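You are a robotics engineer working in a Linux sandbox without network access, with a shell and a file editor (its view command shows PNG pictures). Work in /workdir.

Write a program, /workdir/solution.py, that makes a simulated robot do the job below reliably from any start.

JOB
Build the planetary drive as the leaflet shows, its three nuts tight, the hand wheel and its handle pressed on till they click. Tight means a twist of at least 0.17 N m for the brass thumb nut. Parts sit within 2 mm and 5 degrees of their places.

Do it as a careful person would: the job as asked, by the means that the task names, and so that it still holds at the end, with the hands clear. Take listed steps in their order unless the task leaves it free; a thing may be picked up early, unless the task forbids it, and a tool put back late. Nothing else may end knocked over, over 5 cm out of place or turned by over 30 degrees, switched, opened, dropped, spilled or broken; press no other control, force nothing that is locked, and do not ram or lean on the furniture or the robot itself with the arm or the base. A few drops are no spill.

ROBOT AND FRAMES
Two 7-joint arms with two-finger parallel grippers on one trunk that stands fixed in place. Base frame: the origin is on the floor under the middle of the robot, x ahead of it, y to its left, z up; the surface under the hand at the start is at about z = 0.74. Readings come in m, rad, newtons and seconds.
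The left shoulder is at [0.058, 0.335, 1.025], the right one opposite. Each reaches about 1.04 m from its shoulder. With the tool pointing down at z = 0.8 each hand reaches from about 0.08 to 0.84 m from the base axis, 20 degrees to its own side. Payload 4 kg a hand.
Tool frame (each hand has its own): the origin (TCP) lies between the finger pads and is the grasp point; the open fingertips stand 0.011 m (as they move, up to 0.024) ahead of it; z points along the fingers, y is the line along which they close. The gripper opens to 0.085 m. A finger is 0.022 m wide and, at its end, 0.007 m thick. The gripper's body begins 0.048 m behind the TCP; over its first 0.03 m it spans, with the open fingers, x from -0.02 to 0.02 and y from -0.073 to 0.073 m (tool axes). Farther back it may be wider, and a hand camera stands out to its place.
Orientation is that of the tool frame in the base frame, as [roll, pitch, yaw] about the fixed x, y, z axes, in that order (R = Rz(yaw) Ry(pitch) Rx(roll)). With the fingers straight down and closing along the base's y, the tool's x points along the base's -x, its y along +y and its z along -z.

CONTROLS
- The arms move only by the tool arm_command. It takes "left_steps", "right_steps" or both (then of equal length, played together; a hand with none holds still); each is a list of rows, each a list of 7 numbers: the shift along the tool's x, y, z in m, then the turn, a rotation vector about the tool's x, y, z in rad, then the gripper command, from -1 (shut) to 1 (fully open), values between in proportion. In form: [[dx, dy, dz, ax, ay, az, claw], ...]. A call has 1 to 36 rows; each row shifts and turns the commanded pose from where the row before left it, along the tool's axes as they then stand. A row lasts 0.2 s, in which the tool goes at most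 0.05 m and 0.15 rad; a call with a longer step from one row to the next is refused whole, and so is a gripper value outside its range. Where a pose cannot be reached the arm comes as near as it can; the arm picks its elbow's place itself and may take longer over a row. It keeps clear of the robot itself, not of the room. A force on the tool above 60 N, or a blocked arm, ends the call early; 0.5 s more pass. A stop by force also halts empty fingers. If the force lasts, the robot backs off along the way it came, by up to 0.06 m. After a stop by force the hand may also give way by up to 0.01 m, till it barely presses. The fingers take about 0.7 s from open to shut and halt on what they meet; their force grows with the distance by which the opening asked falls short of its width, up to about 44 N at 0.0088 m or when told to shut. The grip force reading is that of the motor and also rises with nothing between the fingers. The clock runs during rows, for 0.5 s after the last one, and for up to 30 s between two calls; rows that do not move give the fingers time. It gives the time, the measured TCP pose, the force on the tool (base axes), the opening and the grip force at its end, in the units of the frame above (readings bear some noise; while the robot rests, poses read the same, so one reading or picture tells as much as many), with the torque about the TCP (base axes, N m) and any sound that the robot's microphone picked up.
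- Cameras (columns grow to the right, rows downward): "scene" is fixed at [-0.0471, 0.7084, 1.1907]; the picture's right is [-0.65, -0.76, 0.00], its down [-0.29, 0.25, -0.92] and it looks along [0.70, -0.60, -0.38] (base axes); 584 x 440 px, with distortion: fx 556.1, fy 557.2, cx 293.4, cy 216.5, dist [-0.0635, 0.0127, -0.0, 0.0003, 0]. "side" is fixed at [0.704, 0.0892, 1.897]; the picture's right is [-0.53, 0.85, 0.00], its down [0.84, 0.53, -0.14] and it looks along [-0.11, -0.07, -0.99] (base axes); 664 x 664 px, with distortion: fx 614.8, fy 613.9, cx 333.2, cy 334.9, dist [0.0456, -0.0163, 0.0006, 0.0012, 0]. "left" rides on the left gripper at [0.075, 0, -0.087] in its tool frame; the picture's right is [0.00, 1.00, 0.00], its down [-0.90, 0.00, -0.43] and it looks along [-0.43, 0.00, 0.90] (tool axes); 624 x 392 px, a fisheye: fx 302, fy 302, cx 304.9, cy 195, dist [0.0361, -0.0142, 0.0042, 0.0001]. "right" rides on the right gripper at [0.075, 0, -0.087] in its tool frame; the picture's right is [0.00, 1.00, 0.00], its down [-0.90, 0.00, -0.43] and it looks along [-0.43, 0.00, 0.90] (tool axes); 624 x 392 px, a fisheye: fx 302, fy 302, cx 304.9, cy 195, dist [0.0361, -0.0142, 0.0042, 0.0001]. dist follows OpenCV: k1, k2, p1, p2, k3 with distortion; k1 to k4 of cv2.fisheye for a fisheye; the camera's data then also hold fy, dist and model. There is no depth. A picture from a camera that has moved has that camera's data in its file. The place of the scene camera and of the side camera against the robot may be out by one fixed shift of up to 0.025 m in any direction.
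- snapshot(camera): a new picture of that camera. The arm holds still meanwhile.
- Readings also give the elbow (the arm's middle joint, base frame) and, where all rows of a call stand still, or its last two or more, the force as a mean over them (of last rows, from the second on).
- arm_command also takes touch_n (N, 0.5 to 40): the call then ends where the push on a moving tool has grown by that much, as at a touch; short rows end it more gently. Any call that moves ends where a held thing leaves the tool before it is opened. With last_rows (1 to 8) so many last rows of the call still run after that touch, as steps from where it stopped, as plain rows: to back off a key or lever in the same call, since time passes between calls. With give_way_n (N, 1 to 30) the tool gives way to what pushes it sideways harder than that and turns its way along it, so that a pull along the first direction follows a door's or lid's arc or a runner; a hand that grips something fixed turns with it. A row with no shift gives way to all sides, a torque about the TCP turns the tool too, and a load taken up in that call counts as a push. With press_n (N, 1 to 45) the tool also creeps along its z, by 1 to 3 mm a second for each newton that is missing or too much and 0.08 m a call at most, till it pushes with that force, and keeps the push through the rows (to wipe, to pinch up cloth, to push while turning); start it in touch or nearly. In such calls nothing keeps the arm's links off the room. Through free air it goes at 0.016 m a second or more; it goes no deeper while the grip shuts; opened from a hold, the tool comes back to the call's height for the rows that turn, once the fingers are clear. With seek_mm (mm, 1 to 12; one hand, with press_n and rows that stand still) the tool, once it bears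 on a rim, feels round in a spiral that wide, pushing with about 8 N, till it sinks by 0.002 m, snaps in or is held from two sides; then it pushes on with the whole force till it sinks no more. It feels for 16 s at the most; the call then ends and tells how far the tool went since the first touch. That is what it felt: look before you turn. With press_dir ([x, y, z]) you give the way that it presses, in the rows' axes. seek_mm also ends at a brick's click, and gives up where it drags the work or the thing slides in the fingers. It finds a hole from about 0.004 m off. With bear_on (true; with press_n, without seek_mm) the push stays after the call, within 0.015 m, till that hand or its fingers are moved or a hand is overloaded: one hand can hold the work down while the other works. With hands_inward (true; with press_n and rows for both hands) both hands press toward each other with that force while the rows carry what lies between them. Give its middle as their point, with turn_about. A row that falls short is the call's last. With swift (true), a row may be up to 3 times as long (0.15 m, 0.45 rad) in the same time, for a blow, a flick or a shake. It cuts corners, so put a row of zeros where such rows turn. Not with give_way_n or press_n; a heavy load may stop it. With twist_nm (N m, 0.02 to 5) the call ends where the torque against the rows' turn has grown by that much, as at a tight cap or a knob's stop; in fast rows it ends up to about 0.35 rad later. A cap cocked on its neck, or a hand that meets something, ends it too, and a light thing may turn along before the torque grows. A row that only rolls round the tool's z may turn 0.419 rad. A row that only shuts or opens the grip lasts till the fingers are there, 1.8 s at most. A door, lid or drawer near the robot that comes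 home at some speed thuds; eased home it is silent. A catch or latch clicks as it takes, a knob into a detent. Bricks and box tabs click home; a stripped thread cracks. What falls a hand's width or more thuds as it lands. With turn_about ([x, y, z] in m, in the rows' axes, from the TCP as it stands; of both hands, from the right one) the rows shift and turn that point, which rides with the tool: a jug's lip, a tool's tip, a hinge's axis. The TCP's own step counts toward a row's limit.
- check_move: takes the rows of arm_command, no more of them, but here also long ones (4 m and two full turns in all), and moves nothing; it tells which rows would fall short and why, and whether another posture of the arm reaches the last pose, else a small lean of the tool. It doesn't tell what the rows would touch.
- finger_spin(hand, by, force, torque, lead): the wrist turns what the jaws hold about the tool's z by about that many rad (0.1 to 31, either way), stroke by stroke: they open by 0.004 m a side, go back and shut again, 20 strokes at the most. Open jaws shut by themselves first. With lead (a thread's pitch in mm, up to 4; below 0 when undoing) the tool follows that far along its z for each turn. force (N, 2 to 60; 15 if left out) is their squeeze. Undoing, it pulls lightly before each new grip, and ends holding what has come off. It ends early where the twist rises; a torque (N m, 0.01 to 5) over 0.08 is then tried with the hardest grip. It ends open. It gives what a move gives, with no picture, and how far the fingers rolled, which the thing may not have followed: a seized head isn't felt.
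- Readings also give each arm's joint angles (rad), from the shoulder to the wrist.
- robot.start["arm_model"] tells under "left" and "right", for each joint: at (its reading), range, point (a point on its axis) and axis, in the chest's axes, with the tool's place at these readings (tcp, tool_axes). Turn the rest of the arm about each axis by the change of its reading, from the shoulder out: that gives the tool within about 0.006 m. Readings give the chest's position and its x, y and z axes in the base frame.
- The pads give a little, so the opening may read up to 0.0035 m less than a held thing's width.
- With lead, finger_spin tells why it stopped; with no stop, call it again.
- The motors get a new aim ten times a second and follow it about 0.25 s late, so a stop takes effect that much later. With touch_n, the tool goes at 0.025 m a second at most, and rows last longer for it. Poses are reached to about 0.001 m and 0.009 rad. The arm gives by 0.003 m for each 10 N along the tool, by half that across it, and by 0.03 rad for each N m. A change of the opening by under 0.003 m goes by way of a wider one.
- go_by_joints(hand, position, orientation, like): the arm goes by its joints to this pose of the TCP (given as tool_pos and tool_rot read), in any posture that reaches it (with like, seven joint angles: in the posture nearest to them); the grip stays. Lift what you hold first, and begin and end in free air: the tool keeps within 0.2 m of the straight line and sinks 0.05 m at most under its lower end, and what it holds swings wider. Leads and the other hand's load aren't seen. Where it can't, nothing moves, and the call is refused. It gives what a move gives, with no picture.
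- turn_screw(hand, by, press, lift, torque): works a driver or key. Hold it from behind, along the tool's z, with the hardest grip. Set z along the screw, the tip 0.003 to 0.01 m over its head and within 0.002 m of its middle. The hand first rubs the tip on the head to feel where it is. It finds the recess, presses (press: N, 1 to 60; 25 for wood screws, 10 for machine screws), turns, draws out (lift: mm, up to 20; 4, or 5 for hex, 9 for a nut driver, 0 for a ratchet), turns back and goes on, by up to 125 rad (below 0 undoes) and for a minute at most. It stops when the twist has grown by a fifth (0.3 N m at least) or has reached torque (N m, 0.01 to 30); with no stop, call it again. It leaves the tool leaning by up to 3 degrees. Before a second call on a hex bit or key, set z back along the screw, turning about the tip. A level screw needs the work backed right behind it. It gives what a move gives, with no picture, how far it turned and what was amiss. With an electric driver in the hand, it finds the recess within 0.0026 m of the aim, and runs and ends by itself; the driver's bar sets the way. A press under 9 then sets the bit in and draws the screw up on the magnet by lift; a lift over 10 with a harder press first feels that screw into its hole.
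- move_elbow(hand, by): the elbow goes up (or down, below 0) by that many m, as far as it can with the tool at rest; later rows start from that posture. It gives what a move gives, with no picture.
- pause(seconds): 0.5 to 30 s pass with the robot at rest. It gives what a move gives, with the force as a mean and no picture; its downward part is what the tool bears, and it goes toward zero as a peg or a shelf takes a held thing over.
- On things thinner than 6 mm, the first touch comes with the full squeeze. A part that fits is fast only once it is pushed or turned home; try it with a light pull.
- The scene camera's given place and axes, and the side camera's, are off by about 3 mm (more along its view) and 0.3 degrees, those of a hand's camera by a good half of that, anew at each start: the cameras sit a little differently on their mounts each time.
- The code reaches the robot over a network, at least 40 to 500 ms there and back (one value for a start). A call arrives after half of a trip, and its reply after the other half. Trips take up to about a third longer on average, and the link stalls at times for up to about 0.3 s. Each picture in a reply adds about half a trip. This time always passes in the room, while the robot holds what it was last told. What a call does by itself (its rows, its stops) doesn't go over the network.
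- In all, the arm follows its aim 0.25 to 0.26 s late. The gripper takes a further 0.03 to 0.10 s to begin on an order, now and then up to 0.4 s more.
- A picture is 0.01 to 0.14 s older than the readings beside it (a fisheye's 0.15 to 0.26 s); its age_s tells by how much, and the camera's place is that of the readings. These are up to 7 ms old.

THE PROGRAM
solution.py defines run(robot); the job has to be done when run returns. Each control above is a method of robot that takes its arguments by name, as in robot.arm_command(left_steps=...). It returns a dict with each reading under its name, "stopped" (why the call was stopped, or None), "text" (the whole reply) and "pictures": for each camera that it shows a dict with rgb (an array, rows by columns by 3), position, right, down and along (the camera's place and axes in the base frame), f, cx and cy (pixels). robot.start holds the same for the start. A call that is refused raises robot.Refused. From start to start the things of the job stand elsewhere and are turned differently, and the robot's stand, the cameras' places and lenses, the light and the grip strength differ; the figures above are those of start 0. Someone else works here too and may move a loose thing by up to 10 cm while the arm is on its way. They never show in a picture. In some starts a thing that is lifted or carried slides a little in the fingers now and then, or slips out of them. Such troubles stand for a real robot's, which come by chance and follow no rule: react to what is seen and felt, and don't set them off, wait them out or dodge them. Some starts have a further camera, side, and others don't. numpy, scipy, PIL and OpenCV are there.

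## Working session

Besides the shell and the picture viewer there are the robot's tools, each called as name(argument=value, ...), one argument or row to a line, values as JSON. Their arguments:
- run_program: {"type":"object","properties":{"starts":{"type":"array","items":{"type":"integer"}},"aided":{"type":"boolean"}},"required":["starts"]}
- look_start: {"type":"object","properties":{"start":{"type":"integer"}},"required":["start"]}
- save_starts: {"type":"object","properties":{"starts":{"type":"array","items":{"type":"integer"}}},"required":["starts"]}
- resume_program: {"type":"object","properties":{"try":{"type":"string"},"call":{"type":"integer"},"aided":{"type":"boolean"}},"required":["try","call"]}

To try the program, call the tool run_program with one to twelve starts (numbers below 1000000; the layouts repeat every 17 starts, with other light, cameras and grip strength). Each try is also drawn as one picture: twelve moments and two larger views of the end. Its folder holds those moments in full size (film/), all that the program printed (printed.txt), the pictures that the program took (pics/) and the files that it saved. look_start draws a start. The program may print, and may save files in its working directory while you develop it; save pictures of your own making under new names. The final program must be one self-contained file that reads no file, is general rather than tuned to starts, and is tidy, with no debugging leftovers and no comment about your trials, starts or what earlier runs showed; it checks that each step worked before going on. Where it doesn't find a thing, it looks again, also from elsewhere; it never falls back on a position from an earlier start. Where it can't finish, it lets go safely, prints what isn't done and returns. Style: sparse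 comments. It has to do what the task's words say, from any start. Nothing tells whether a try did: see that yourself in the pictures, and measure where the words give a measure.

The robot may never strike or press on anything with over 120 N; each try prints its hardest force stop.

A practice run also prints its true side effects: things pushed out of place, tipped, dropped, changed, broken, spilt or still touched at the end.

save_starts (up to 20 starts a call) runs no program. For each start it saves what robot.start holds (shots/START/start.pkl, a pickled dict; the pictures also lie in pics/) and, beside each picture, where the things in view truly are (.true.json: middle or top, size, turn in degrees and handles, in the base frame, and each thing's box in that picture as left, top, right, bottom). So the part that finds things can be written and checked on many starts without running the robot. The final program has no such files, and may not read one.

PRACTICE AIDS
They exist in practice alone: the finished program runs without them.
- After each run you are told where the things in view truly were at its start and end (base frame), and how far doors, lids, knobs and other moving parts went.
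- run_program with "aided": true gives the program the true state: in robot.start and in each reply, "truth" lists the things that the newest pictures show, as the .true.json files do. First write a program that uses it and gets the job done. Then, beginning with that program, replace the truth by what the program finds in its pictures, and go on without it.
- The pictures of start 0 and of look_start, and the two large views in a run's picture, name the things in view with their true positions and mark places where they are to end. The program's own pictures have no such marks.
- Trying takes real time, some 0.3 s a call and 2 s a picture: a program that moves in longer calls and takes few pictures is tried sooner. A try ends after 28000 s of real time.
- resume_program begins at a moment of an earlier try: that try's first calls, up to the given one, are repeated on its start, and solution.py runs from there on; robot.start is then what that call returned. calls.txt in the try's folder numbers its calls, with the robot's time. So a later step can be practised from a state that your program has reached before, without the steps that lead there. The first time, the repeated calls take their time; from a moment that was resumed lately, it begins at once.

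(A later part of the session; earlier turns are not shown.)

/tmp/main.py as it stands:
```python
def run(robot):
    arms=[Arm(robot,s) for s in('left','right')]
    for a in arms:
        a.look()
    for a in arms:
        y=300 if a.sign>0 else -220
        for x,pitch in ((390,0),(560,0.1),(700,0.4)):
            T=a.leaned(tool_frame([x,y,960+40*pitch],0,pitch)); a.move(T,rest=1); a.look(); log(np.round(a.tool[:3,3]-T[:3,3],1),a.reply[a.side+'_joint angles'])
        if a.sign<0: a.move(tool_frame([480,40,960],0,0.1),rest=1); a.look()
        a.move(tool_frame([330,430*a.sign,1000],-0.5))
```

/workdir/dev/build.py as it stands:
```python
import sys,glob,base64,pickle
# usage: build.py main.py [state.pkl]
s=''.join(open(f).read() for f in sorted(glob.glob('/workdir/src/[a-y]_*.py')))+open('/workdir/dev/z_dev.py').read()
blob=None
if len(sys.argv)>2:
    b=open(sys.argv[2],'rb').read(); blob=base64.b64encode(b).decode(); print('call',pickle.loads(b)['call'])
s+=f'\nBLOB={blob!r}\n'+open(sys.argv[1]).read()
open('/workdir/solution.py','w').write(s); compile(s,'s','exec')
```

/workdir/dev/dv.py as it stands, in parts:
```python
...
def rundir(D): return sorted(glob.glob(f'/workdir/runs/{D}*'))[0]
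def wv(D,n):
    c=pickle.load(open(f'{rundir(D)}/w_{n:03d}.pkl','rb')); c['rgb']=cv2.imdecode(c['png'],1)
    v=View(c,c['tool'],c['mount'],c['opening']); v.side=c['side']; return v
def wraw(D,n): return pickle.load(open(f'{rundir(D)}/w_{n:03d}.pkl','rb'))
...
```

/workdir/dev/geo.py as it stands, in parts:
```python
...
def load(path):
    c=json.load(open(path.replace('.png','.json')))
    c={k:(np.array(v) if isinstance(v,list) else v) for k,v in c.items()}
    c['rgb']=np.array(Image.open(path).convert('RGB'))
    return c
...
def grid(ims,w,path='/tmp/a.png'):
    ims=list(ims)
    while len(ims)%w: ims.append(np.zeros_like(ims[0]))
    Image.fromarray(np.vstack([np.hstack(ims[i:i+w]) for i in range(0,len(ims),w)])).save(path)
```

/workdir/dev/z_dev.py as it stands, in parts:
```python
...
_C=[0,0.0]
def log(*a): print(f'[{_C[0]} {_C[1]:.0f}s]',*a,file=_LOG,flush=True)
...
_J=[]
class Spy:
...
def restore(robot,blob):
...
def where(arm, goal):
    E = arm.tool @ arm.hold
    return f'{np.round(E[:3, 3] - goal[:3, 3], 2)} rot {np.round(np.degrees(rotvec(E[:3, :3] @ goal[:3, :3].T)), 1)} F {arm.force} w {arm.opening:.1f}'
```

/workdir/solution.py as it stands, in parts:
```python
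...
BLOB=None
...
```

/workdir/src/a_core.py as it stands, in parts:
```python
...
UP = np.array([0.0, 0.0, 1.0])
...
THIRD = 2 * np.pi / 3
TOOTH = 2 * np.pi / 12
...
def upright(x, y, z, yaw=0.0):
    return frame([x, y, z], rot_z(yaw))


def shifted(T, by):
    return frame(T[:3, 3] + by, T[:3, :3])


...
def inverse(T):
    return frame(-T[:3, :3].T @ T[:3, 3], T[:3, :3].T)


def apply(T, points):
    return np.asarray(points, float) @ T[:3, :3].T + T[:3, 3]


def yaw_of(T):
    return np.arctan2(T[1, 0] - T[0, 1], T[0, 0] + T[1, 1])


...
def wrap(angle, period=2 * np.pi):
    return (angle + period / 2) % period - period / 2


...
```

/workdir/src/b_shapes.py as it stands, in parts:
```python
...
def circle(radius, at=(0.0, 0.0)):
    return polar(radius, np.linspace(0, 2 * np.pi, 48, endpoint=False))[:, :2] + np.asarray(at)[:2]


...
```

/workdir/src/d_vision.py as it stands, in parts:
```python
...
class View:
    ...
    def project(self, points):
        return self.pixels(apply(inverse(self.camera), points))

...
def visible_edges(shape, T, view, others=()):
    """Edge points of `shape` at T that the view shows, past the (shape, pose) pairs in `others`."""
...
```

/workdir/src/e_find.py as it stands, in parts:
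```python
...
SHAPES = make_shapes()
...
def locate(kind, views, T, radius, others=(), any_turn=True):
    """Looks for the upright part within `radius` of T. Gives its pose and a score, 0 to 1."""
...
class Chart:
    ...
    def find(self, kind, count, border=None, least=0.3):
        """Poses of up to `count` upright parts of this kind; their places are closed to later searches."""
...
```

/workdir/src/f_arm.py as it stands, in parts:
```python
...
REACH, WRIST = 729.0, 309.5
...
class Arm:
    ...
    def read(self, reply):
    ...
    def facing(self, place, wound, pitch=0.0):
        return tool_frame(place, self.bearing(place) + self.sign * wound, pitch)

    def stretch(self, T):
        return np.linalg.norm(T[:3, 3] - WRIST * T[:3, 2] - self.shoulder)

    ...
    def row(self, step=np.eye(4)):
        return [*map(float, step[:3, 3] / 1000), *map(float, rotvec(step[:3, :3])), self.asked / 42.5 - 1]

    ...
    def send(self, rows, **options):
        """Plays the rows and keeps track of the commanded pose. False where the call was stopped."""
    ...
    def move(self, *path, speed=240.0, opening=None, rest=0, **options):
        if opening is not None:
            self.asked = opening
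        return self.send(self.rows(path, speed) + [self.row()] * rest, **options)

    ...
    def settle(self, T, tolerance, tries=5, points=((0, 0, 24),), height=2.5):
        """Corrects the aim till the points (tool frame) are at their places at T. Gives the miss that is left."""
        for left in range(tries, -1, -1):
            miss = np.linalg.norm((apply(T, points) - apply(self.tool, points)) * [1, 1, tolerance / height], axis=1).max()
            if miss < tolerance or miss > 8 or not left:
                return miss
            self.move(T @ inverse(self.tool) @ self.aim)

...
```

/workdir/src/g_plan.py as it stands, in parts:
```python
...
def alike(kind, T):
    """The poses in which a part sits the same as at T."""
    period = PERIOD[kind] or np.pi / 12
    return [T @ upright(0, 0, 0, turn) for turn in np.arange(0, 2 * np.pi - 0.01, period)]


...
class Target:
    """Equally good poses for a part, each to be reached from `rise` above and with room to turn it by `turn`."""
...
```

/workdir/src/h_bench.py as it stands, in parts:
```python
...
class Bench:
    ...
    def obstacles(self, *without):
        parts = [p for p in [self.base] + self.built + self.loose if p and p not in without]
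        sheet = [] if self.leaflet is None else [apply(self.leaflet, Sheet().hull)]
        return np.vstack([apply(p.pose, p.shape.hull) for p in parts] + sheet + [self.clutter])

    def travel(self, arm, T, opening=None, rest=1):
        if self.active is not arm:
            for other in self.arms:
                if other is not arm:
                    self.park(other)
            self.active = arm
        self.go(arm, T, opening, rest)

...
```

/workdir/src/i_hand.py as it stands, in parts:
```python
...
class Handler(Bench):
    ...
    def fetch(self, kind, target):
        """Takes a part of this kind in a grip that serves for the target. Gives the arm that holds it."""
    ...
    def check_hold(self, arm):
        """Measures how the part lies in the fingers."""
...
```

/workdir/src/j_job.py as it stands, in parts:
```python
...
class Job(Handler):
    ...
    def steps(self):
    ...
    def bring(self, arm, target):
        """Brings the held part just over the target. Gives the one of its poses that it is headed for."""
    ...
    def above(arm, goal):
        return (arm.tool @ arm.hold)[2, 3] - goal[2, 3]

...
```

```bash
cd /workdir && grep "look \|hold \|built\|=====" runs/021_start43/log.txt | sed -n '/===== 8/,$p' | cut -c1-130 | head -40; cat > /tmp/t.py <<'E'
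exec(open('/workdir/dev/dv.py').read())
D='021_start39'
v=wv(D,35); c=wraw(D,35)
parts=c['parts']
ims=[]
built=parts[:6]
def ov(v,ps,cen,half,size=900):
    uv0=v.project(cen[None])[0]; s=size/(2*half)
    M=np.array([[s,0,size/2-s*uv0[0]],[0,s,size/2-s*uv0[1]]])
    im=cv2.warpAffine(v.rgb,M,(size,size),flags=cv2.INTER_CUBIC)
    return im
im=ov(v,built,built[2][1][:3,3],110)
Image.fromarray(im).save('/tmp/a.png')
E
python /tmp/t.py
```

```text
[180 328s] ===== 8 planet
[183 337s]    (look 46 right) [ 0.1  0.8  0.3  1.4 -0.2  0.8 -0.2]
[190 350s]    (look 47 right) [ 0.6  1.1 -0.   0.7 -0.   1.2  0.3]
[190 350s]   hold fixed [-0.33  0.04 -0.05] [ 0.1 -0.  -0.3] score 0.50
[190 350s]   hold moved [-0.33  0.04 -0.05] [ 0.1 -0.  -0.3] score 0.50
[190 350s]   hold free [ 0.46 -0.02 -0.93] [ 0.1  1.2 -0.4] score 0.56
[198 373s]    (look 48 right) [ 0.6  1.  -0.   0.7 -0.   1.3  0.2]
[198 373s]   built planet [-0.68 -1.09  0.2 ] yaw -0.1 score 0.58
[198 373s] ===== 9 planet
[200 378s]    (look 49 right) [ 0.2  1.2  0.1  0.5 -0.1  1.5  0. ]
[207 390s]    (look 50 right) [ 0.7  1.2  0.1  0.5 -0.2  1.6 -0.8]
[207 390s]   hold fixed [-0.29  0.04  0.03] [-0.   0.  -0.2] score 0.52
[207 390s]   hold moved [-0.29  0.04  0.03] [-0.   0.  -0.2] score 0.52
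[207 390s]   hold free [ 0.15  0.03 -0.31] [-0.   0.8 -0.2] score 0.52
[219 439s]    (look 51 right) [ 0.8  1.   0.1  1.  -0.2  1.2 -1. ]
[226 449s]    (look 52 right) [ 0.7  1.2  0.1  0.5 -0.2  1.6 -0.9]
[226 449s]   hold fixed [-0.41  0.15  0.04] [-0.   0.  -0.3] score 0.49
[226 449s]   hold moved [-0.43  0.16  0.05] [-0.   0.  -0.2] score 0.49
[226 449s]   hold free [ 0.02  0.15 -0.34] [-0.   1.  -0.4] score 0.49
[240 487s]    (look 53 right) [ 0.8  1.   0.1  1.  -0.2  1.2 -1. ]
[247 497s]    (look 54 right) [ 0.7  1.2  0.1  0.4 -0.1  1.6 -0.8]
[247 497s]   hold fixed [-0.46 -0.02  0.05] [-0.   0.  -0.1] score 0.51
[247 497s]   hold moved [-0.47 -0.01  0.05] [-0.   0.  -0.2] score 0.51
[247 497s]   hold free [-0.3  -0.08  0.02] [0.  0.6 0.1] score 0.52
```

View /tmp/a.png

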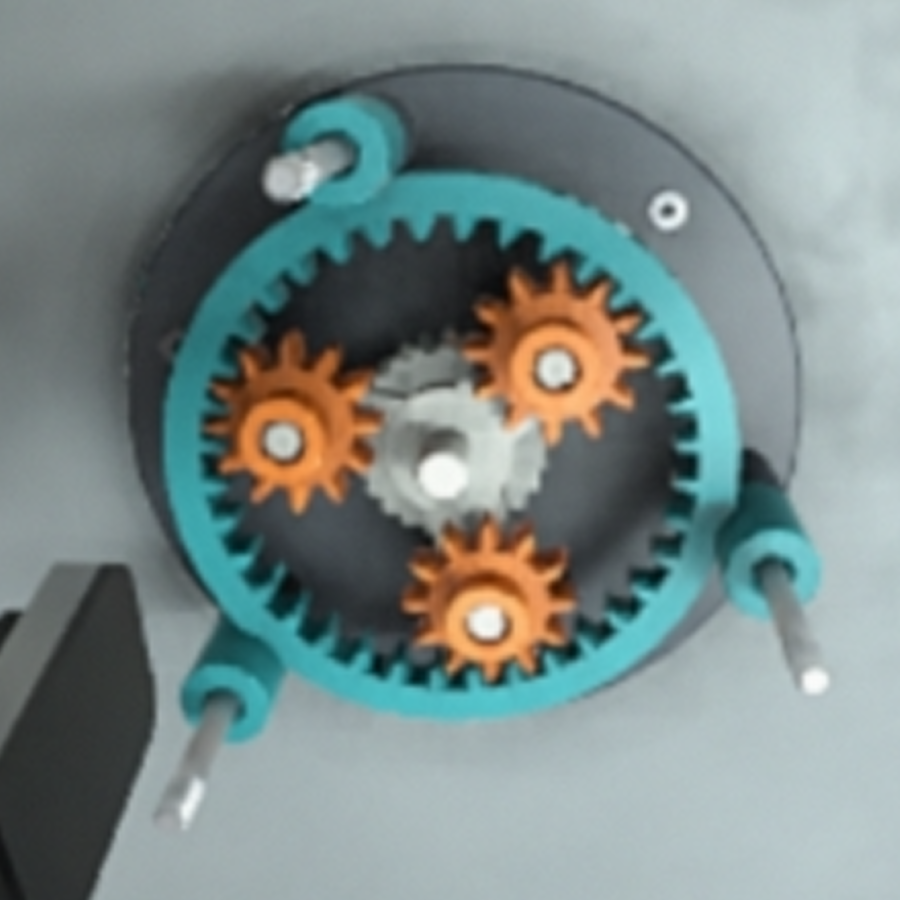

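```bash
cd /workdir && cat > /tmp/t.py <<'E'
exec(open('/workdir/dev/dv.py').read())
import re
for D in ['021_start39','021_start43','021_start35','021_start36','021_start48']:
    L=open(rundir(D)+'/log.txt').read()
    for step in (6,11):
        i=L.find(f'===== {step} ')
        if i<0: continue
        n=int(re.findall(r'\(look (\d+)',L[:i])[-1])
        st=pickle.load(open(rundir(D)+f'/state_{step:02d}.pkl','rb'))
        v=wv(D,n); base=st['base']; built=st['built']
        car=[p for k,p in built if 'carrier' in k][-1]
        out=[]
        for j in (-3,-2,-1):
            k,P=built[j]
            others=[(SHAPES[kk],pp) for jj,(kk,pp) in enumerate(built) if jj!=len(built)+j]+[(SHAPES['base'],base)]
            T,s=locate('planet',[v],P,2.5,others)
            B=inverse(base)@T
            a=np.arctan2(B[1,3],B[0,3]); p=yaw_of(B)
            out.append(f'r {np.hypot(*B[:2,3]):.1f} a {np.degrees(wrap(a-np.pi/3,THIRD)):.1f} play {np.degrees(wrap(p+2*a+TOOTH/2,TOOTH)):.1f} sun {np.degrees(wrap(2*a-p+TOOTH/2,TOOTH)):.1f} s{s:.2f}')
        ct=wrap(yaw_of(inverse(base)@car)-np.pi/3,THIRD)
        res=re.findall(r'lowered (\[.*?\])',L[i:])[0]
        print(D[-2:],step,f'carrier {np.degrees(ct):.1f} used {np.degrees(wrap(4*ct,TOOTH)):.1f}',res); print('    '+'\n    '.join(out))
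E
python /tmp/t.py
```

```text
39 6 carrier -2.5 used -10.1 [ 1.16  0.6  10.03]
    r 30.2 a 0.3 play 0.4 sun 0.8 s0.60
    r 30.1 a -0.7 play -1.5 sun -1.1 s0.66
    r 29.4 a 0.6 play -2.7 sun 5.1 s0.56
43 6 carrier -4.1 used 13.8 [0.73 0.09 9.67]
    r 30.0 a -1.1 play 0.3 sun -4.8 s0.64
    r 30.1 a -3.3 play 1.0 sun -14.2 s0.64
    r 29.4 a -0.8 play 1.2 sun -4.4 s0.58
35 6 carrier 6.3 used -4.9 [ 0.22  0.15 -1.18]
    r 30.0 a 7.6 play -0.5 sun 1.1 s0.63
    r 30.1 a 5.4 play -1.0 sun -7.2 s0.66
    r 29.0 a 6.9 play -2.0 sun -0.5 s0.59
35 11 carrier 21.9 used -2.6 [-0.05  1.02 -0.68]
    r 30.2 a 23.3 play 2.5 sun 0.9 s0.62
    r 29.7 a 22.4 play -0.6 sun 0.3 s0.60
    r 29.4 a 23.6 play -2.8 sun 7.1 s0.56
36 6 carrier -4.7 used 11.2 [ 0.86 -0.14 -1.04]
    r 30.5 a -1.8 play 1.1 sun -8.5 s0.61
    r 29.9 a -3.8 play -3.4 sun -11.8 s0.66
    r 29.2 a -1.9 play 2.6 sun -10.0 s0.62
36 11 carrier -17.4 used -9.7 [-0.33  0.37 -1.04]
    r 30.5 a -16.7 play 1.2 sun -8.1 s0.63
    r 29.6 a -18.8 play -3.3 sun -11.9 s0.62
    r 29.3 a -16.8 play -1.5 sun -5.8 s0.66
48 6 carrier -2.9 used -11.6 [ 0.22 -0.25 10.11]
    r 30.6 a 0.0 play -1.0 sun 1.0 s0.64
    r 29.3 a -1.3 play -2.8 sun -2.3 s0.63
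    r 29.9 a 1.2 play 1.3 sun 3.7 s0.55
48 11 carrier -0.7 used -2.8 [ 0.53  0.2  -0.78]
    r 30.0 a -1.4 play 2.8 sun -8.6 s0.56
    r 29.4 a -3.7 play -3.3 sun -11.4 s0.57
    r 29.2 a -2.1 play -2.8 sun -5.7 s0.56
```

```bash
cd /workdir && cat >> dev/dv.py <<'E'
def state(D,k): return pickle.load(open(rundir(D)+f'/state_{k:02d}.pkl','rb'))
def scene(v,parts,cen,half=100,size=900,dots=True,only=None):
    uv0=v.project(np.array(cen,float)[None])[0]; s=size/(2*half)
    M=np.array([[s,0,size/2-s*uv0[0]],[0,s,size/2-s*uv0[1]]])
    im=cv2.warpAffine(v.rgb,M,(size,size),flags=cv2.INTER_CUBIC); im=((im/255.)**0.8*255).astype(np.uint8)
    for j,(k,P) in enumerate(parts if dots else []):
        if only and k not in only: continue
        p,d=visible_edges(SHAPES[k],P,v,[(SHAPES[a],b) for i,(a,b) in enumerate(parts) if i!=j])
        if len(p):
            for q in v.project(apply(P,p))*s+M[:,2]: cv2.circle(im,(int(q[0]*16),int(q[1]*16)),18,(255,0,255),-1,cv2.LINE_AA,4)
    return im
E
cat > /tmp/t.py <<'E'
exec(open('/workdir/dev/dv.py').read())
D='021_start43'; st=state(D,9); v=wv(D,48)
parts=st['built']+[('base',st['base'])]
Image.fromarray(scene(v,parts,st['built'][-2][1][:3,3]+[0,0,8],105,only=['ring','planet','sun carrier'])).save('/tmp/a.png')
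E
python /tmp/t.py
```

```text
(no output)
```

View /tmp/a.png

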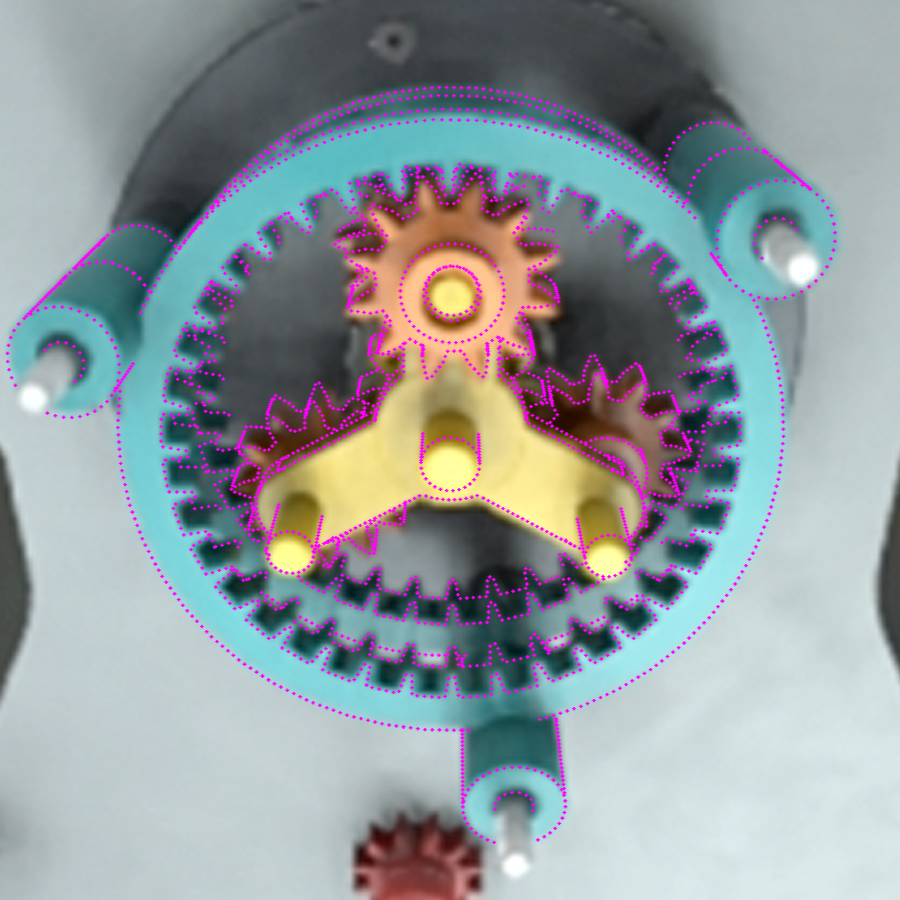

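```bash
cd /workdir
cat > dev/main2.py <<'E'
def run(robot):
    robot=Spy(robot)
    job=restore(robot,BLOB); _J.append(job)
    rng=np.random.default_rng(1)
    P=np.array([[0,0,24.]])
    def err(arm,T): return (apply(arm.tool,P)-apply(T,P))[0]
    try:
        for arm in job.arms[::-1]:
            for k in range(9):
                place=job.base.place+[rng.uniform(-40,20),rng.uniform(-30,30),135]
                w=rng.uniform(1.5,4.8); pitch=rng.choice([0,0.15,-0.15])
                T=arm.facing(place,w,pitch)
                if arm.stretch(shifted(T,25*UP))>REACH: continue
                for mode in 'AB':
                    job.travel(arm,shifted(T,[-30,20*arm.sign,10]),20)
                    if mode=='A':
                        job.travel(arm,shifted(T,10*UP)); arm.move(shifted(T,3*UP),speed=100); c=_C[0]
                        arm.settle(shifted(T,3*UP),0.5); n=_C[0]-c
                        e=[err(arm,T)]
                        for d in (3,7,10):
                            arm.move(shifted(arm.aim,-d*UP),touch_n=10); e.append(err(arm,T))
                    else:
                        job.travel(arm,shifted(T,18*UP)); arm.move(shifted(arm.aim,-5*UP),speed=100); e=[err(arm,T)]; n=0
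                        for d in (5,5,3,7,10):
                            arm.move(shifted(arm.aim,-d*UP-e[-1]*[1,1,0]),**({'touch_n':10} if len(e)>2 else {})); e.append(err(arm,T))
                    log(arm.side[0],mode,n,' '.join(f'({x[0]:.1f},{x[1]:.1f})' for x in e))
        print('done')
    except Exception:
        log(_tb.format_exc()); print(_tb.format_exc()[-300:])
E
python dev/build.py dev/main2.py runs/021_start43/state_02.pkl
```

```text
call 66
```

```bash
cd /workdir && sed -i 's/30),135\]/30),148]/' dev/main2.py && python dev/build.py dev/main2.py runs/021_start43/state_02.pkl
```

```text
call 66
```

resume_program(
  try="021_start43",
  call=66,
)

```text
start 43: the program ran to its end; ended at 529 s after 286 calls; force stops 0; side effects: none; picture: runs/022_start43/film.png
truly, at the start (base frame, m): ball bearing middle [0.769, -0.14, 0.744], turned -74.0 degrees; ball bearing middle [0.603, -0.252, 0.744], turned -77.0 degrees; pulley carrier middle [0.502, 0.489, 0.758], turned -51.0 degrees; sun carrier middle [0.638, -0.062, 0.761], turned -41.0 degrees; ring gear middle [0.419, 0.228, 0.752], turned 32.0 degrees; planet gear middle [0.478, 0.08, 0.749], turned -120.0 degrees; planet gear middle [0.673, -0.382, 0.749], turned -69.0 degrees; planet gear middle [0.573, -0.157, 0.749], turned -18.0 degrees; ring gear middle [0.691, 0.295, 0.752], turned 105.0 degrees; planet gear middle [0.751, -0.079, 0.749], turned 53.0 degrees; planet gear middle [0.76, -0.015, 0.749], turned 103.0 degrees; planet gear middle [0.721, -0.204, 0.749], turned -152.0 degrees; sun gear middle [0.516, -0.015, 0.765], turned -86.0 degrees; bearing bridge middle [0.755, 0.492, 0.746], turned -68.0 degrees; brass thumb nut middle [0.663,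 -0.167, 0.747], turned 4.0 degrees; brass thumb nut middle [0.422, 0.065, 0.747], turned -10.0 degrees
truly, at the end (base frame, m): ball bearing middle [0.769, -0.14, 0.744], turned -74.0 degrees; ball bearing middle [0.615, 0.09, 0.753], turned -77.0 degrees; pulley carrier middle [0.607, 0.09, 0.769], turned -90.0 degrees; sun carrier middle [0.638, -0.062, 0.761], turned -41.0 degrees; ring gear middle [0.419, 0.228, 0.752], turned 32.0 degrees; planet gear middle [0.478, 0.08, 0.749], turned -120.0 degrees; planet gear middle [0.673, -0.382, 0.749], turned -69.0 degrees; planet gear middle [0.573, -0.157, 0.749], turned -18.0 degrees; ring gear middle [0.691, 0.295, 0.752], turned 105.0 degrees; planet gear middle [0.751, -0.079, 0.749], turned 53.0 degrees; planet gear middle [0.76, -0.015, 0.749], turned 103.0 degrees; planet gear middle [0.721, -0.204, 0.749], turned -152.0 degrees; sun gear middle [0.516, -0.015, 0.765], turned -86.0 degrees; bearing bridge middle [0.755, 0.492, 0.746], turned -68.0 degrees; brass thumb nut middle [0.663, -0.167, 0.747], turned 4.0 degrees; brass thumb nut middle [0.422, 0.065, 0.747], turned -10.0 degrees
done
```

```bash
cd /workdir && cut -c1-170 runs/022_start43/log.txt
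```

```text
[76 150s] r A 3 (0.2,-0.2) (0.4,-0.2) (-0.5,-0.7) (-0.5,-0.5)
[84 160s] r B 0 (-0.3,0.1) (0.7,-0.4) (-0.9,0.0) (0.7,0.3) (0.1,-0.1) (-0.5,0.7)
[90 171s] r A 0 (-0.3,0.3) (-0.4,0.4) (0.0,0.6) (-0.1,0.1)
[98 180s] r B 0 (1.1,-0.3) (0.0,0.2) (-1.1,-0.0) (0.2,-0.4) (-0.4,0.5) (0.4,-0.3)
[104 192s] r A 0 (-0.5,0.1) (0.6,-0.3) (0.0,-0.1) (-0.3,-0.0)
[112 202s] r B 0 (-0.8,-0.1) (0.0,-0.4) (1.0,0.1) (-0.3,0.4) (0.8,-0.0) (-0.1,-0.6)
[122 217s] r A 4 (-0.4,0.2) (-0.2,0.2) (-0.6,-0.4) (0.1,-0.3)
[130 227s] r B 0 (0.7,-0.5) (-0.5,-0.4) (0.1,0.2) (0.1,0.2) (-0.6,0.5) (0.8,0.1)
[137 238s] r A 1 (0.4,-0.2) (0.4,-0.2) (0.6,0.2) (0.6,0.1)
[145 248s] r B 0 (-0.1,0.2) (0.3,0.3) (0.0,-0.7) (0.4,0.5) (0.0,-0.4) (0.3,0.3)
[156 264s] r A 5 (-0.8,0.7) (-0.6,1.0) (-0.7,0.8) (-0.4,1.0)
[164 274s] r B 0 (0.6,0.1) (-0.3,0.8) (0.5,-1.0) (-0.8,0.6) (1.0,-0.1) (-1.2,0.4)
[170 283s] r A 0 (-0.2,0.4) (0.0,0.1) (-0.2,-0.2) (-0.8,0.6)
[178 292s] r B 0 (0.8,-0.2) (-0.4,-0.0) (0.2,0.2) (0.2,0.1) (-0.7,0.2) (0.4,-0.3)
[184 303s] r A 0 (0.1,-0.4) (0.2,-0.2) (0.4,0.2) (-0.1,-0.2)
[192 313s] r B 0 (-0.4,-0.7) (0.0,0.5) (-0.1,0.4) (-0.2,-0.3) (-0.1,-0.4) (-0.1,-0.4)
[203 327s] r A 5 (-0.7,-0.4) (0.3,0.4) (0.1,0.4) (-0.3,-0.6)
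[211 337s] r B 0 (0.0,0.2) (1.3,-0.3) (-0.4,0.5) (-0.1,0.8) (-0.5,-0.0) (0.8,-0.1)
[218 352s] l A 0 (-0.0,0.2) (0.3,0.4) (0.3,0.3) (-0.6,0.7)
[226 362s] l B 0 (-0.1,0.1) (-0.0,0.1) (0.4,-0.2) (-1.0,0.4) (0.4,-0.1) (0.7,-0.2)
[236 374s] l A 4 (0.0,-0.2) (0.1,-0.1) (0.1,-0.1) (-0.6,0.2)
[244 383s] l B 0 (-0.1,0.0) (0.0,-0.1) (-0.4,0.3) (0.1,-0.1) (-0.2,0.2) (0.0,0.1)
[253 396s] l A 3 (0.4,-0.3) (-0.2,0.1) (-0.3,-0.1) (0.1,0.2)
[261 406s] l B 0 (-0.3,0.2) (0.3,-0.3) (0.1,1.1) (-0.1,-0.0) (0.2,-0.1) (0.4,-0.1)
[267 413s] l A 0 (-0.1,-0.3) (-0.2,-0.1) (-0.5,-0.1) (-0.6,-0.2)
[275 422s] l B 0 (-0.4,-0.5) (0.2,-0.5) (-0.2,0.0) (-0.5,0.2) (1.0,-0.3) (-0.2,0.2)
[281 433s] l A 0 (0.1,-0.4) (0.2,-0.3) (0.5,-0.7) (-0.0,-0.7)
[289 442s] l B 0 (0.2,-0.0) (0.2,0.1) (-0.7,0.2) (0.2,-0.1) (0.8,-0.5) (-0.3,0.3)
[295 453s] l A 0 (0.0,0.1) (0.1,-0.1) (0.1,-0.1) (-0.1,-0.0)
[303 462s] l B 0 (0.6,0.1) (0.0,0.3) (-0.7,-0.6) (0.3,0.7) (0.0,-0.7) (-0.3,1.2)
[314 478s] l A 5 (-0.2,-0.8) (-0.1,-0.8) (-0.7,-0.4) (-0.8,-0.3)
[322 487s] l B 0 (-0.2,0.3) (-0.1,0.1) (0.0,-0.1) (0.2,-0.1) (-0.0,0.9) (-1.1,-0.6)
[330 501s] l A 2 (0.3,-0.2) (0.0,-0.4) (-0.2,-0.1) (-0.6,0.3)
[338 510s] l B 0 (0.8,0.0) (-0.2,0.0) (-1.3,0.5) (0.4,-0.1) (0.8,-0.3) (0.0,-0.2)
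[344 519s] l A 0 (0.3,-0.0) (-0.7,0.2) (-0.7,0.5) (-1.1,0.7)
[352 529s] l B 0 (0.2,0.8) (-0.3,-0.6) (0.3,0.1) (0.3,0.1) (-1.4,-0.4) (0.2,0.5)
```

```bash
cd /workdir
cat > dev/main2.py <<'E'
def run(robot):
    robot=Spy(robot)
    job=restore(robot,BLOB); _J.append(job)
    try:
        step=job.steps()[len(job.built)]
        kind, seat = step.kind, step.seat()
        target = Target(kind, alike(kind, seat), step.rise, job.obstacles(*job.loose))
        arm = job.fetch(kind, target); goal = job.bring(arm, target)
        g=inverse(arm.hold)
        def at(h,deg): return shifted(goal,h*UP)@upright(0,0,0,np.radians(deg))@g
        arm.move(shifted(arm.aim,-UP*(job.above(arm,goal)-12)),touch_n=4); log('on pin',where(arm,goal))
        for deg in (0,3,-3,6,-6,9,-9,12,-12,15):
            arm.move(at(12,deg),speed=100); arm.settle(at(12,deg),0.6,2)
            arm.move(shifted(arm.aim,-UP*(job.above(arm,goal)-4)),touch_n=3); log('offset',deg,where(arm,goal))
            arm.move(shifted(arm.aim,UP*(12-job.above(arm,goal))),speed=100)
        for deg in (15,12,-12,15):
            arm.move(at(12,deg),speed=100); arm.settle(at(12,deg),0.6,2)
            arm.move(shifted(arm.aim,-UP*(job.above(arm,goal)-4)),touch_n=3); log('WIGGLE from',deg,where(arm,goal))
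            if job.above(arm,goal)>6:
                arm.move(shifted(arm.aim,-2.5*UP),rest=1); log('   pressed',where(arm,goal))
                for a in (5,-10,15,-20,25,-30):
                    n=int(abs(a)/2.5); s=upright(0,0,0,np.radians(a)/n)
                    arm.send([arm.row(inverse(g)@s@g)]*n+[arm.row()]); log('   turned',a,where(arm,goal))
                    if abs(arm.force[2])<1: 
                        arm.move(shifted(arm.aim,-UP*(job.above(arm,goal)-4)),touch_n=3); log('   lowered',where(arm,goal))
                        if job.above(arm,goal)<6: break
                        arm.move(shifted(arm.aim,-2.5*UP),rest=1)
            arm.move(shifted(arm.aim,UP*(12-(arm.aim@arm.hold)[2,3]+goal[2,3])),speed=100)
        job.check_hold(arm)
        print('done')
    except Exception:
        log(_tb.format_exc()); print(_tb.format_exc()[-300:])
E
python dev/build.py dev/main2.py runs/021_start43/state_09.pkl
```

```text
call 198
```

resume_program(
  try="021_start43",
  call=198,
)

```text
start 43: the program ran to its end; ended at 516 s after 97 calls; force stops 0; side effects: drive planet5 is still touched; picture: runs/023_start43/film.png
truly, at the start (base frame, m): ball bearing middle [0.769, -0.14, 0.744], turned -74.0 degrees; ball bearing middle [0.603, -0.252, 0.744], turned -77.0 degrees; pulley carrier middle [0.502, 0.489, 0.758], turned -51.0 degrees; sun carrier middle [0.638, -0.062, 0.761], turned -41.0 degrees; ring gear middle [0.419, 0.228, 0.752], turned 32.0 degrees; planet gear middle [0.478, 0.08, 0.749], turned -120.0 degrees; planet gear middle [0.673, -0.382, 0.749], turned -69.0 degrees; planet gear middle [0.573, -0.157, 0.749], turned -18.0 degrees; ring gear middle [0.691, 0.295, 0.752], turned 105.0 degrees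; planet gear middle [0.751, -0.079, 0.749], turned 53.0 degrees; planet gear middle [0.76, -0.015, 0.749], turned 103.0 degrees; planet gear middle [0.721, -0.204, 0.749], turned -152.0 degrees; sun gear middle [0.516, -0.015, 0.765], turned -86.0 degrees; bearing bridge middle [0.755, 0.492, 0.746], turned -68.0 degrees; brass thumb nut middle [0.663, -0.167, 0.747], turned 4.0 degrees; brass thumb nut middle [0.422, 0.065, 0.747], turned -10.0 degrees
truly, at the end (base frame, m): ball bearing middle [0.769, -0.14, 0.744], turned -74.0 degrees; pulley carrier middle [0.606, 0.092, 0.769], turned -96.0 degrees; sun carrier middle [0.611, 0.086, 0.795], turned 7.0 degrees; ring gear middle [0.61, 0.098, 0.783], turned 30.0 degrees; planet gear middle [0.631, 0.116, 0.78], turned -126.0 degrees; planet gear middle [0.632, 0.114, 0.808], turned 23.0 degrees; planet gear middle [0.583, 0.094, 0.777], turned -31.0 degrees; ring gear middle [0.643, 0.186, 0.775], turned 150.0 degrees; planet gear middle [0.751, -0.079, 0.749], turned 53.0 degrees; planet gear middle [0.625, 0.064, 0.782], turned 115.0 degrees; planet gear middle [0.584, 0.096, 0.816], turned -166.0 degrees; sun gear middle [0.516, -0.015, 0.765], turned -86.0 degrees; bearing bridge middle [0.755, 0.492, 0.746], turned -68.0 degrees; brass thumb nut middle [0.663, -0.167, 0.747], turned 4.0 degrees; brass thumb nut middle [0.422, 0.065, 0.747], turned -10.0 degrees; brass thumb nut middle [0.674, -0.28, 0.747], turned 135.0 degrees
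done
```

```bash
cd /workdir && grep -v "touch'" runs/023_start43/log.txt | cut -c1-130
```

```text
[198 0s] DIVERGED left [  0.01  -0.    -0.01   2.2   -0.    -0.01   0.     0.15   0.    -0.01  -0.   -29.45]
[198 0s] DIVERGED right [ 0.01 -0.   -0.04 -2.8  -0.   -0.   -0.   -4.6  -0.03 -0.03 -0.01 -5.4 ]
[198 0s] direct [3.3, 3.8]
[198 0s] pick planet right [ 720. -204.  740.] yaw -2.93 lean 6
[200 364s]    (look 1 right) [ 0.2  1.2  0.1  0.5 -0.1  1.5  0.1]
[200 364s]   seen [0.6 0.1 0. ] score 0.62 colour 1.00
[205 371s]   gripped 15.3 err [-0.2  0.1 -0.3] F [-0.2 -0.1  0.4]
[208 377s]    (look 2 right) [ 0.7  1.2  0.1  0.5 -0.2  1.6 -0.8]
[208 377s]   hold fixed [-0.01  0.02  0.  ] [-0.1  0.  -0.7] score 0.53
[208 377s]   hold moved [-0.01  0.02  0.  ] [-0.1  0.  -0.7] score 0.53
[208 377s]   hold free [ 0.06  0.02 -0.04] [-0.1  0.2 -0.7] score 0.53
[210 380s]   over seat: yaw -3.30 lean 6 miss 0.42 [-0.39  0.13 19.86] rot [-0.2 -0.  -0.1] F [-0.3  0.2 -0.3] w 15.3
[211 381s] on pin [-0.26  0.54 16.47] rot [-0.2  0.1 -0.1] F [0.4 0.  1.2] w 15.3
[215 386s] offset 0 [0.52 0.6  9.97] rot [0.4 0.1 0.2] F [ 0.  -0.5  0.7] w 14.8
[218 390s] offset 3 [ 0.04  0.67 10.57] rot [0.  0.2 3. ] F [-0.5 -1.2  1.1] w 14.8
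[223 396s] offset -3 [ 0.87  0.44 10.66] rot [ 0.1 -0.2 -3.1] F [ 0.5 -0.7  0.7] w 14.8
[228 401s] offset 6 [ 0.04  1.26 11.17] rot [0.1 0.1 6.4] F [-1.6 -0.1  2.1] w 14.8
[233 407s] offset -6 [ 0.35  0.5  10.48] rot [-0.1  0.3 -6. ] F [-0.2  0.4  0.9] w 14.8
[237 412s] offset 9 [ 0.51  0.94 10.86] rot [-0.1 -0.   8.9] F [ 0.4 -0.3  0.8] w 14.8
[240 416s] offset -9 [-0.66  0.54 11.38] rot [ 0.5  0.2 -8.7] F [0.1 0.4 0.8] w 14.8
[243 420s] offset 12 [ 0.22 -0.19 11.16] rot [-0.  -0.1 11.5] F [0.3 0.  0.1] w 14.8
[246 425s] offset -12 [ 0.04  0.54 10.46] rot [ -0.   -0.1 -11.9] F [ 0.3 -0.8  0.6] w 14.8
[251 431s] offset 15 [-0.35  0.25 11.36] rot [ 0.3 -0.1 15. ] F [0.  0.1 0. ] w 14.8
[254 434s] WIGGLE from 15 [-0.14  0.35 11.17] rot [ 0.   0.1 15.2] F [0.1 0.  0.9] w 14.8
[255 436s]    pressed [-0.06  1.03 10.67] rot [ 0.3  0.1 15.3] F [-0.5  0.5  2.6] w 14.8
[256 437s]    turned 5 [ 0.49  0.89 10.27] rot [ 0.1  0.1 19.9] F [0.4 0.5 3.2] w 14.8
[257 439s]    turned -10 [-0.17  0.75  9.87] rot [ 0.5  0.2 10.2] F [ 0.2 -0.9  2.8] w 14.8
[258 441s]    turned 15 [1.41 0.12 9.96] rot [-0.1 -0.2 24.9] F [-0.1  0.2  4.3] w 14.8
[259 444s]    turned -20 [0.15 0.32 9.56] rot [ 0.1 -0.1  5.4] F [-0.3  0.4  3. ] w 14.8
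[260 447s]    turned 25 [1.02 0.5  9.56] rot [ 0.2 -0.2 30.3] F [1.8 1.  3.9] w 14.8
[261 451s]    turned -30 [-0.64  0.82  8.97] rot [0.1 0.2 0.3] F [-0.7  0.1  3.6] w 14.8
[264 454s] WIGGLE from 12 [ 0.37  0.36 10.67] rot [ 0.1  0.2 11.8] F [0.2 0.2 0.7] w 14.8
[265 456s]    pressed [ 0.5   0.77 10.27] rot [ 0.3  0.1 11.8] F [0.3 0.8 4. ] w 14.8
[266 457s]    turned 5 [ 1.24 -0.28 10.06] rot [ 0.1 -0.1 17.1] F [-0.7 -0.4  3.3] w 14.8
[267 459s]    turned -10 [ 0.74 -0.3   9.77] rot [0.2 0.  7.1] F [-0.7 -0.5  2.3] w 14.8
[268 462s]    turned 15 [ 1.65 -0.24  9.66] rot [-0.2 -0.1 21.7] F [1.1 0.  3. ] w 14.8
[269 464s]    turned -20 [0.47 0.48 9.37] rot [0.3 0.  2.1] F [-1.7  0.7  2.6] w 14.8
[270 467s]    turned 25 [ 1.35 -0.11  9.76] rot [ 0.  -0.1 27. ] F [2.3 0.6 3.5] w 14.8
[271 471s]    turned -30 [-0.43  0.4   8.96] rot [ 0.2 -0.1 -3.1] F [-0.1  0.2  3.5] w 14.8
[276 477s] WIGGLE from -12 [-0.42 -0.2  11.08] rot [ -0.3   0.5 -11.6] F [ 0.4 -1.   0.6] w 14.8
[277 478s]    pressed [-0.02 -0.09  9.89] rot [ -0.1   0.5 -11.7] F [-0.8  0.   2.6] w 14.8
[278 480s]    turned 5 [ 0.35 -0.33  9.48] rot [-0.   0.5 -6.9] F [0.2 0.3 2.4] w 14.8
[279 482s]    turned -10 [ 0.36 -0.61  8.98] rot [ -0.1   0.3 -16.9] F [-0.1  0.4  2.6] w 14.8
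[280 484s]    turned 15 [ 0.68 -0.01  9.07] rot [ 0.1  0.  -1.7] F [1.4 0.3 2.7] w 14.8
[281 487s]    turned -20 [ 0.02 -0.69  8.87] rot [ -0.2   0.2 -21.9] F [-1.1 -0.7  1.3] w 14.8
[282 490s]    turned 25 [0.59 0.19 8.78] rot [-0.1  0.3  3.3] F [1.8 0.6 2.5] w 14.8
[283 493s]    turned -30 [ 0.56 -0.65  8.89] rot [ -0.    0.5 -26.7] F [0.  0.2 1.1] w 14.8
[286 498s] WIGGLE from 15 [ 0.74  0.39 11.46] rot [-0.  -0.2 14.5] F [-0.4 -0.4  0.7] w 14.8
[287 499s]    pressed [ 0.63  1.1  10.76] rot [ 0.2 -0.2 14.6] F [-0.3  0.5  3.1] w 14.8
[288 501s]    turned 5 [ 1.61  0.39 10.25] rot [ 0.3 -0.3 19.7] F [-1.4  0.6  3. ] w 14.8
[289 503s]    turned -10 [ 0.65 -0.01  9.76] rot [ 0.2 -0.1  9.8] F [-0.3  0.4  1.9] w 14.8
[290 505s]    turned 15 [ 1.26 -0.16  9.85] rot [ 0.  -0.5 24.8] F [ 2.4 -0.6  1.9] w 14.8
[291 508s]    turned -20 [0.2  0.26 9.06] rot [ 0.3 -0.2  4.8] F [ 0.9 -0.2  3.2] w 14.8
[292 511s]    turned 25 [ 0.62  0.06 10.07] rot [-0.   0.1 29.8] F [ 1.2 -0.1  3.9] w 14.8
[293 514s]    turned -30 [0.39 0.29 8.86] rot [ 0.2 -0.1 -0.3] F [-0.5 -0.1  2.3] w 14.8
[295 515s]    (look 3 right) [ 0.7  1.2  0.1  0.5 -0.1  1.5 -0.8]
[295 515s]   hold fixed [-1.97 -0.21  0.2 ] [-0.4  0.  -4.1] score 0.41
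[295 515s]   hold moved [-1.96  0.09  0.2 ] [ -1.2   0.  -11.7] score 0.34
[295 515s]   hold free [-2.3  -0.19  0.6 ] [-0.5  0.3 -4.4] score 0.41
```

```bash
cd /workdir && cat > /tmp/t.py <<'E'
exec(open('/workdir/dev/dv.py').read())
D='023'; st=state('021_start43',9); print(st['base'][:3,3])
ims=[]
for n in (2,3):
    v=wv(D,n); c=wraw(D,n); T=v.tool@c['hold']; print(T[:3,3]-st['base'][:3,3])
    parts=st['built']+[('base',st['base']),('planet',T)]
    ims.append(scene(v,parts,T[:3,3]+[0,0,0],85,640,dots=False))
    ims.append(scene(v,parts,T[:3,3]+[0,0,0],85,640,only=['ring','planet','sun carrier']))
grid(ims,2)
E
python /tmp/t.py
```

```text
[615.02262058  89.96692128 740.03545429]
[-28.65729523   6.6020691   82.16010646]
[-29.25774459   5.23248297  65.5575195 ]
```

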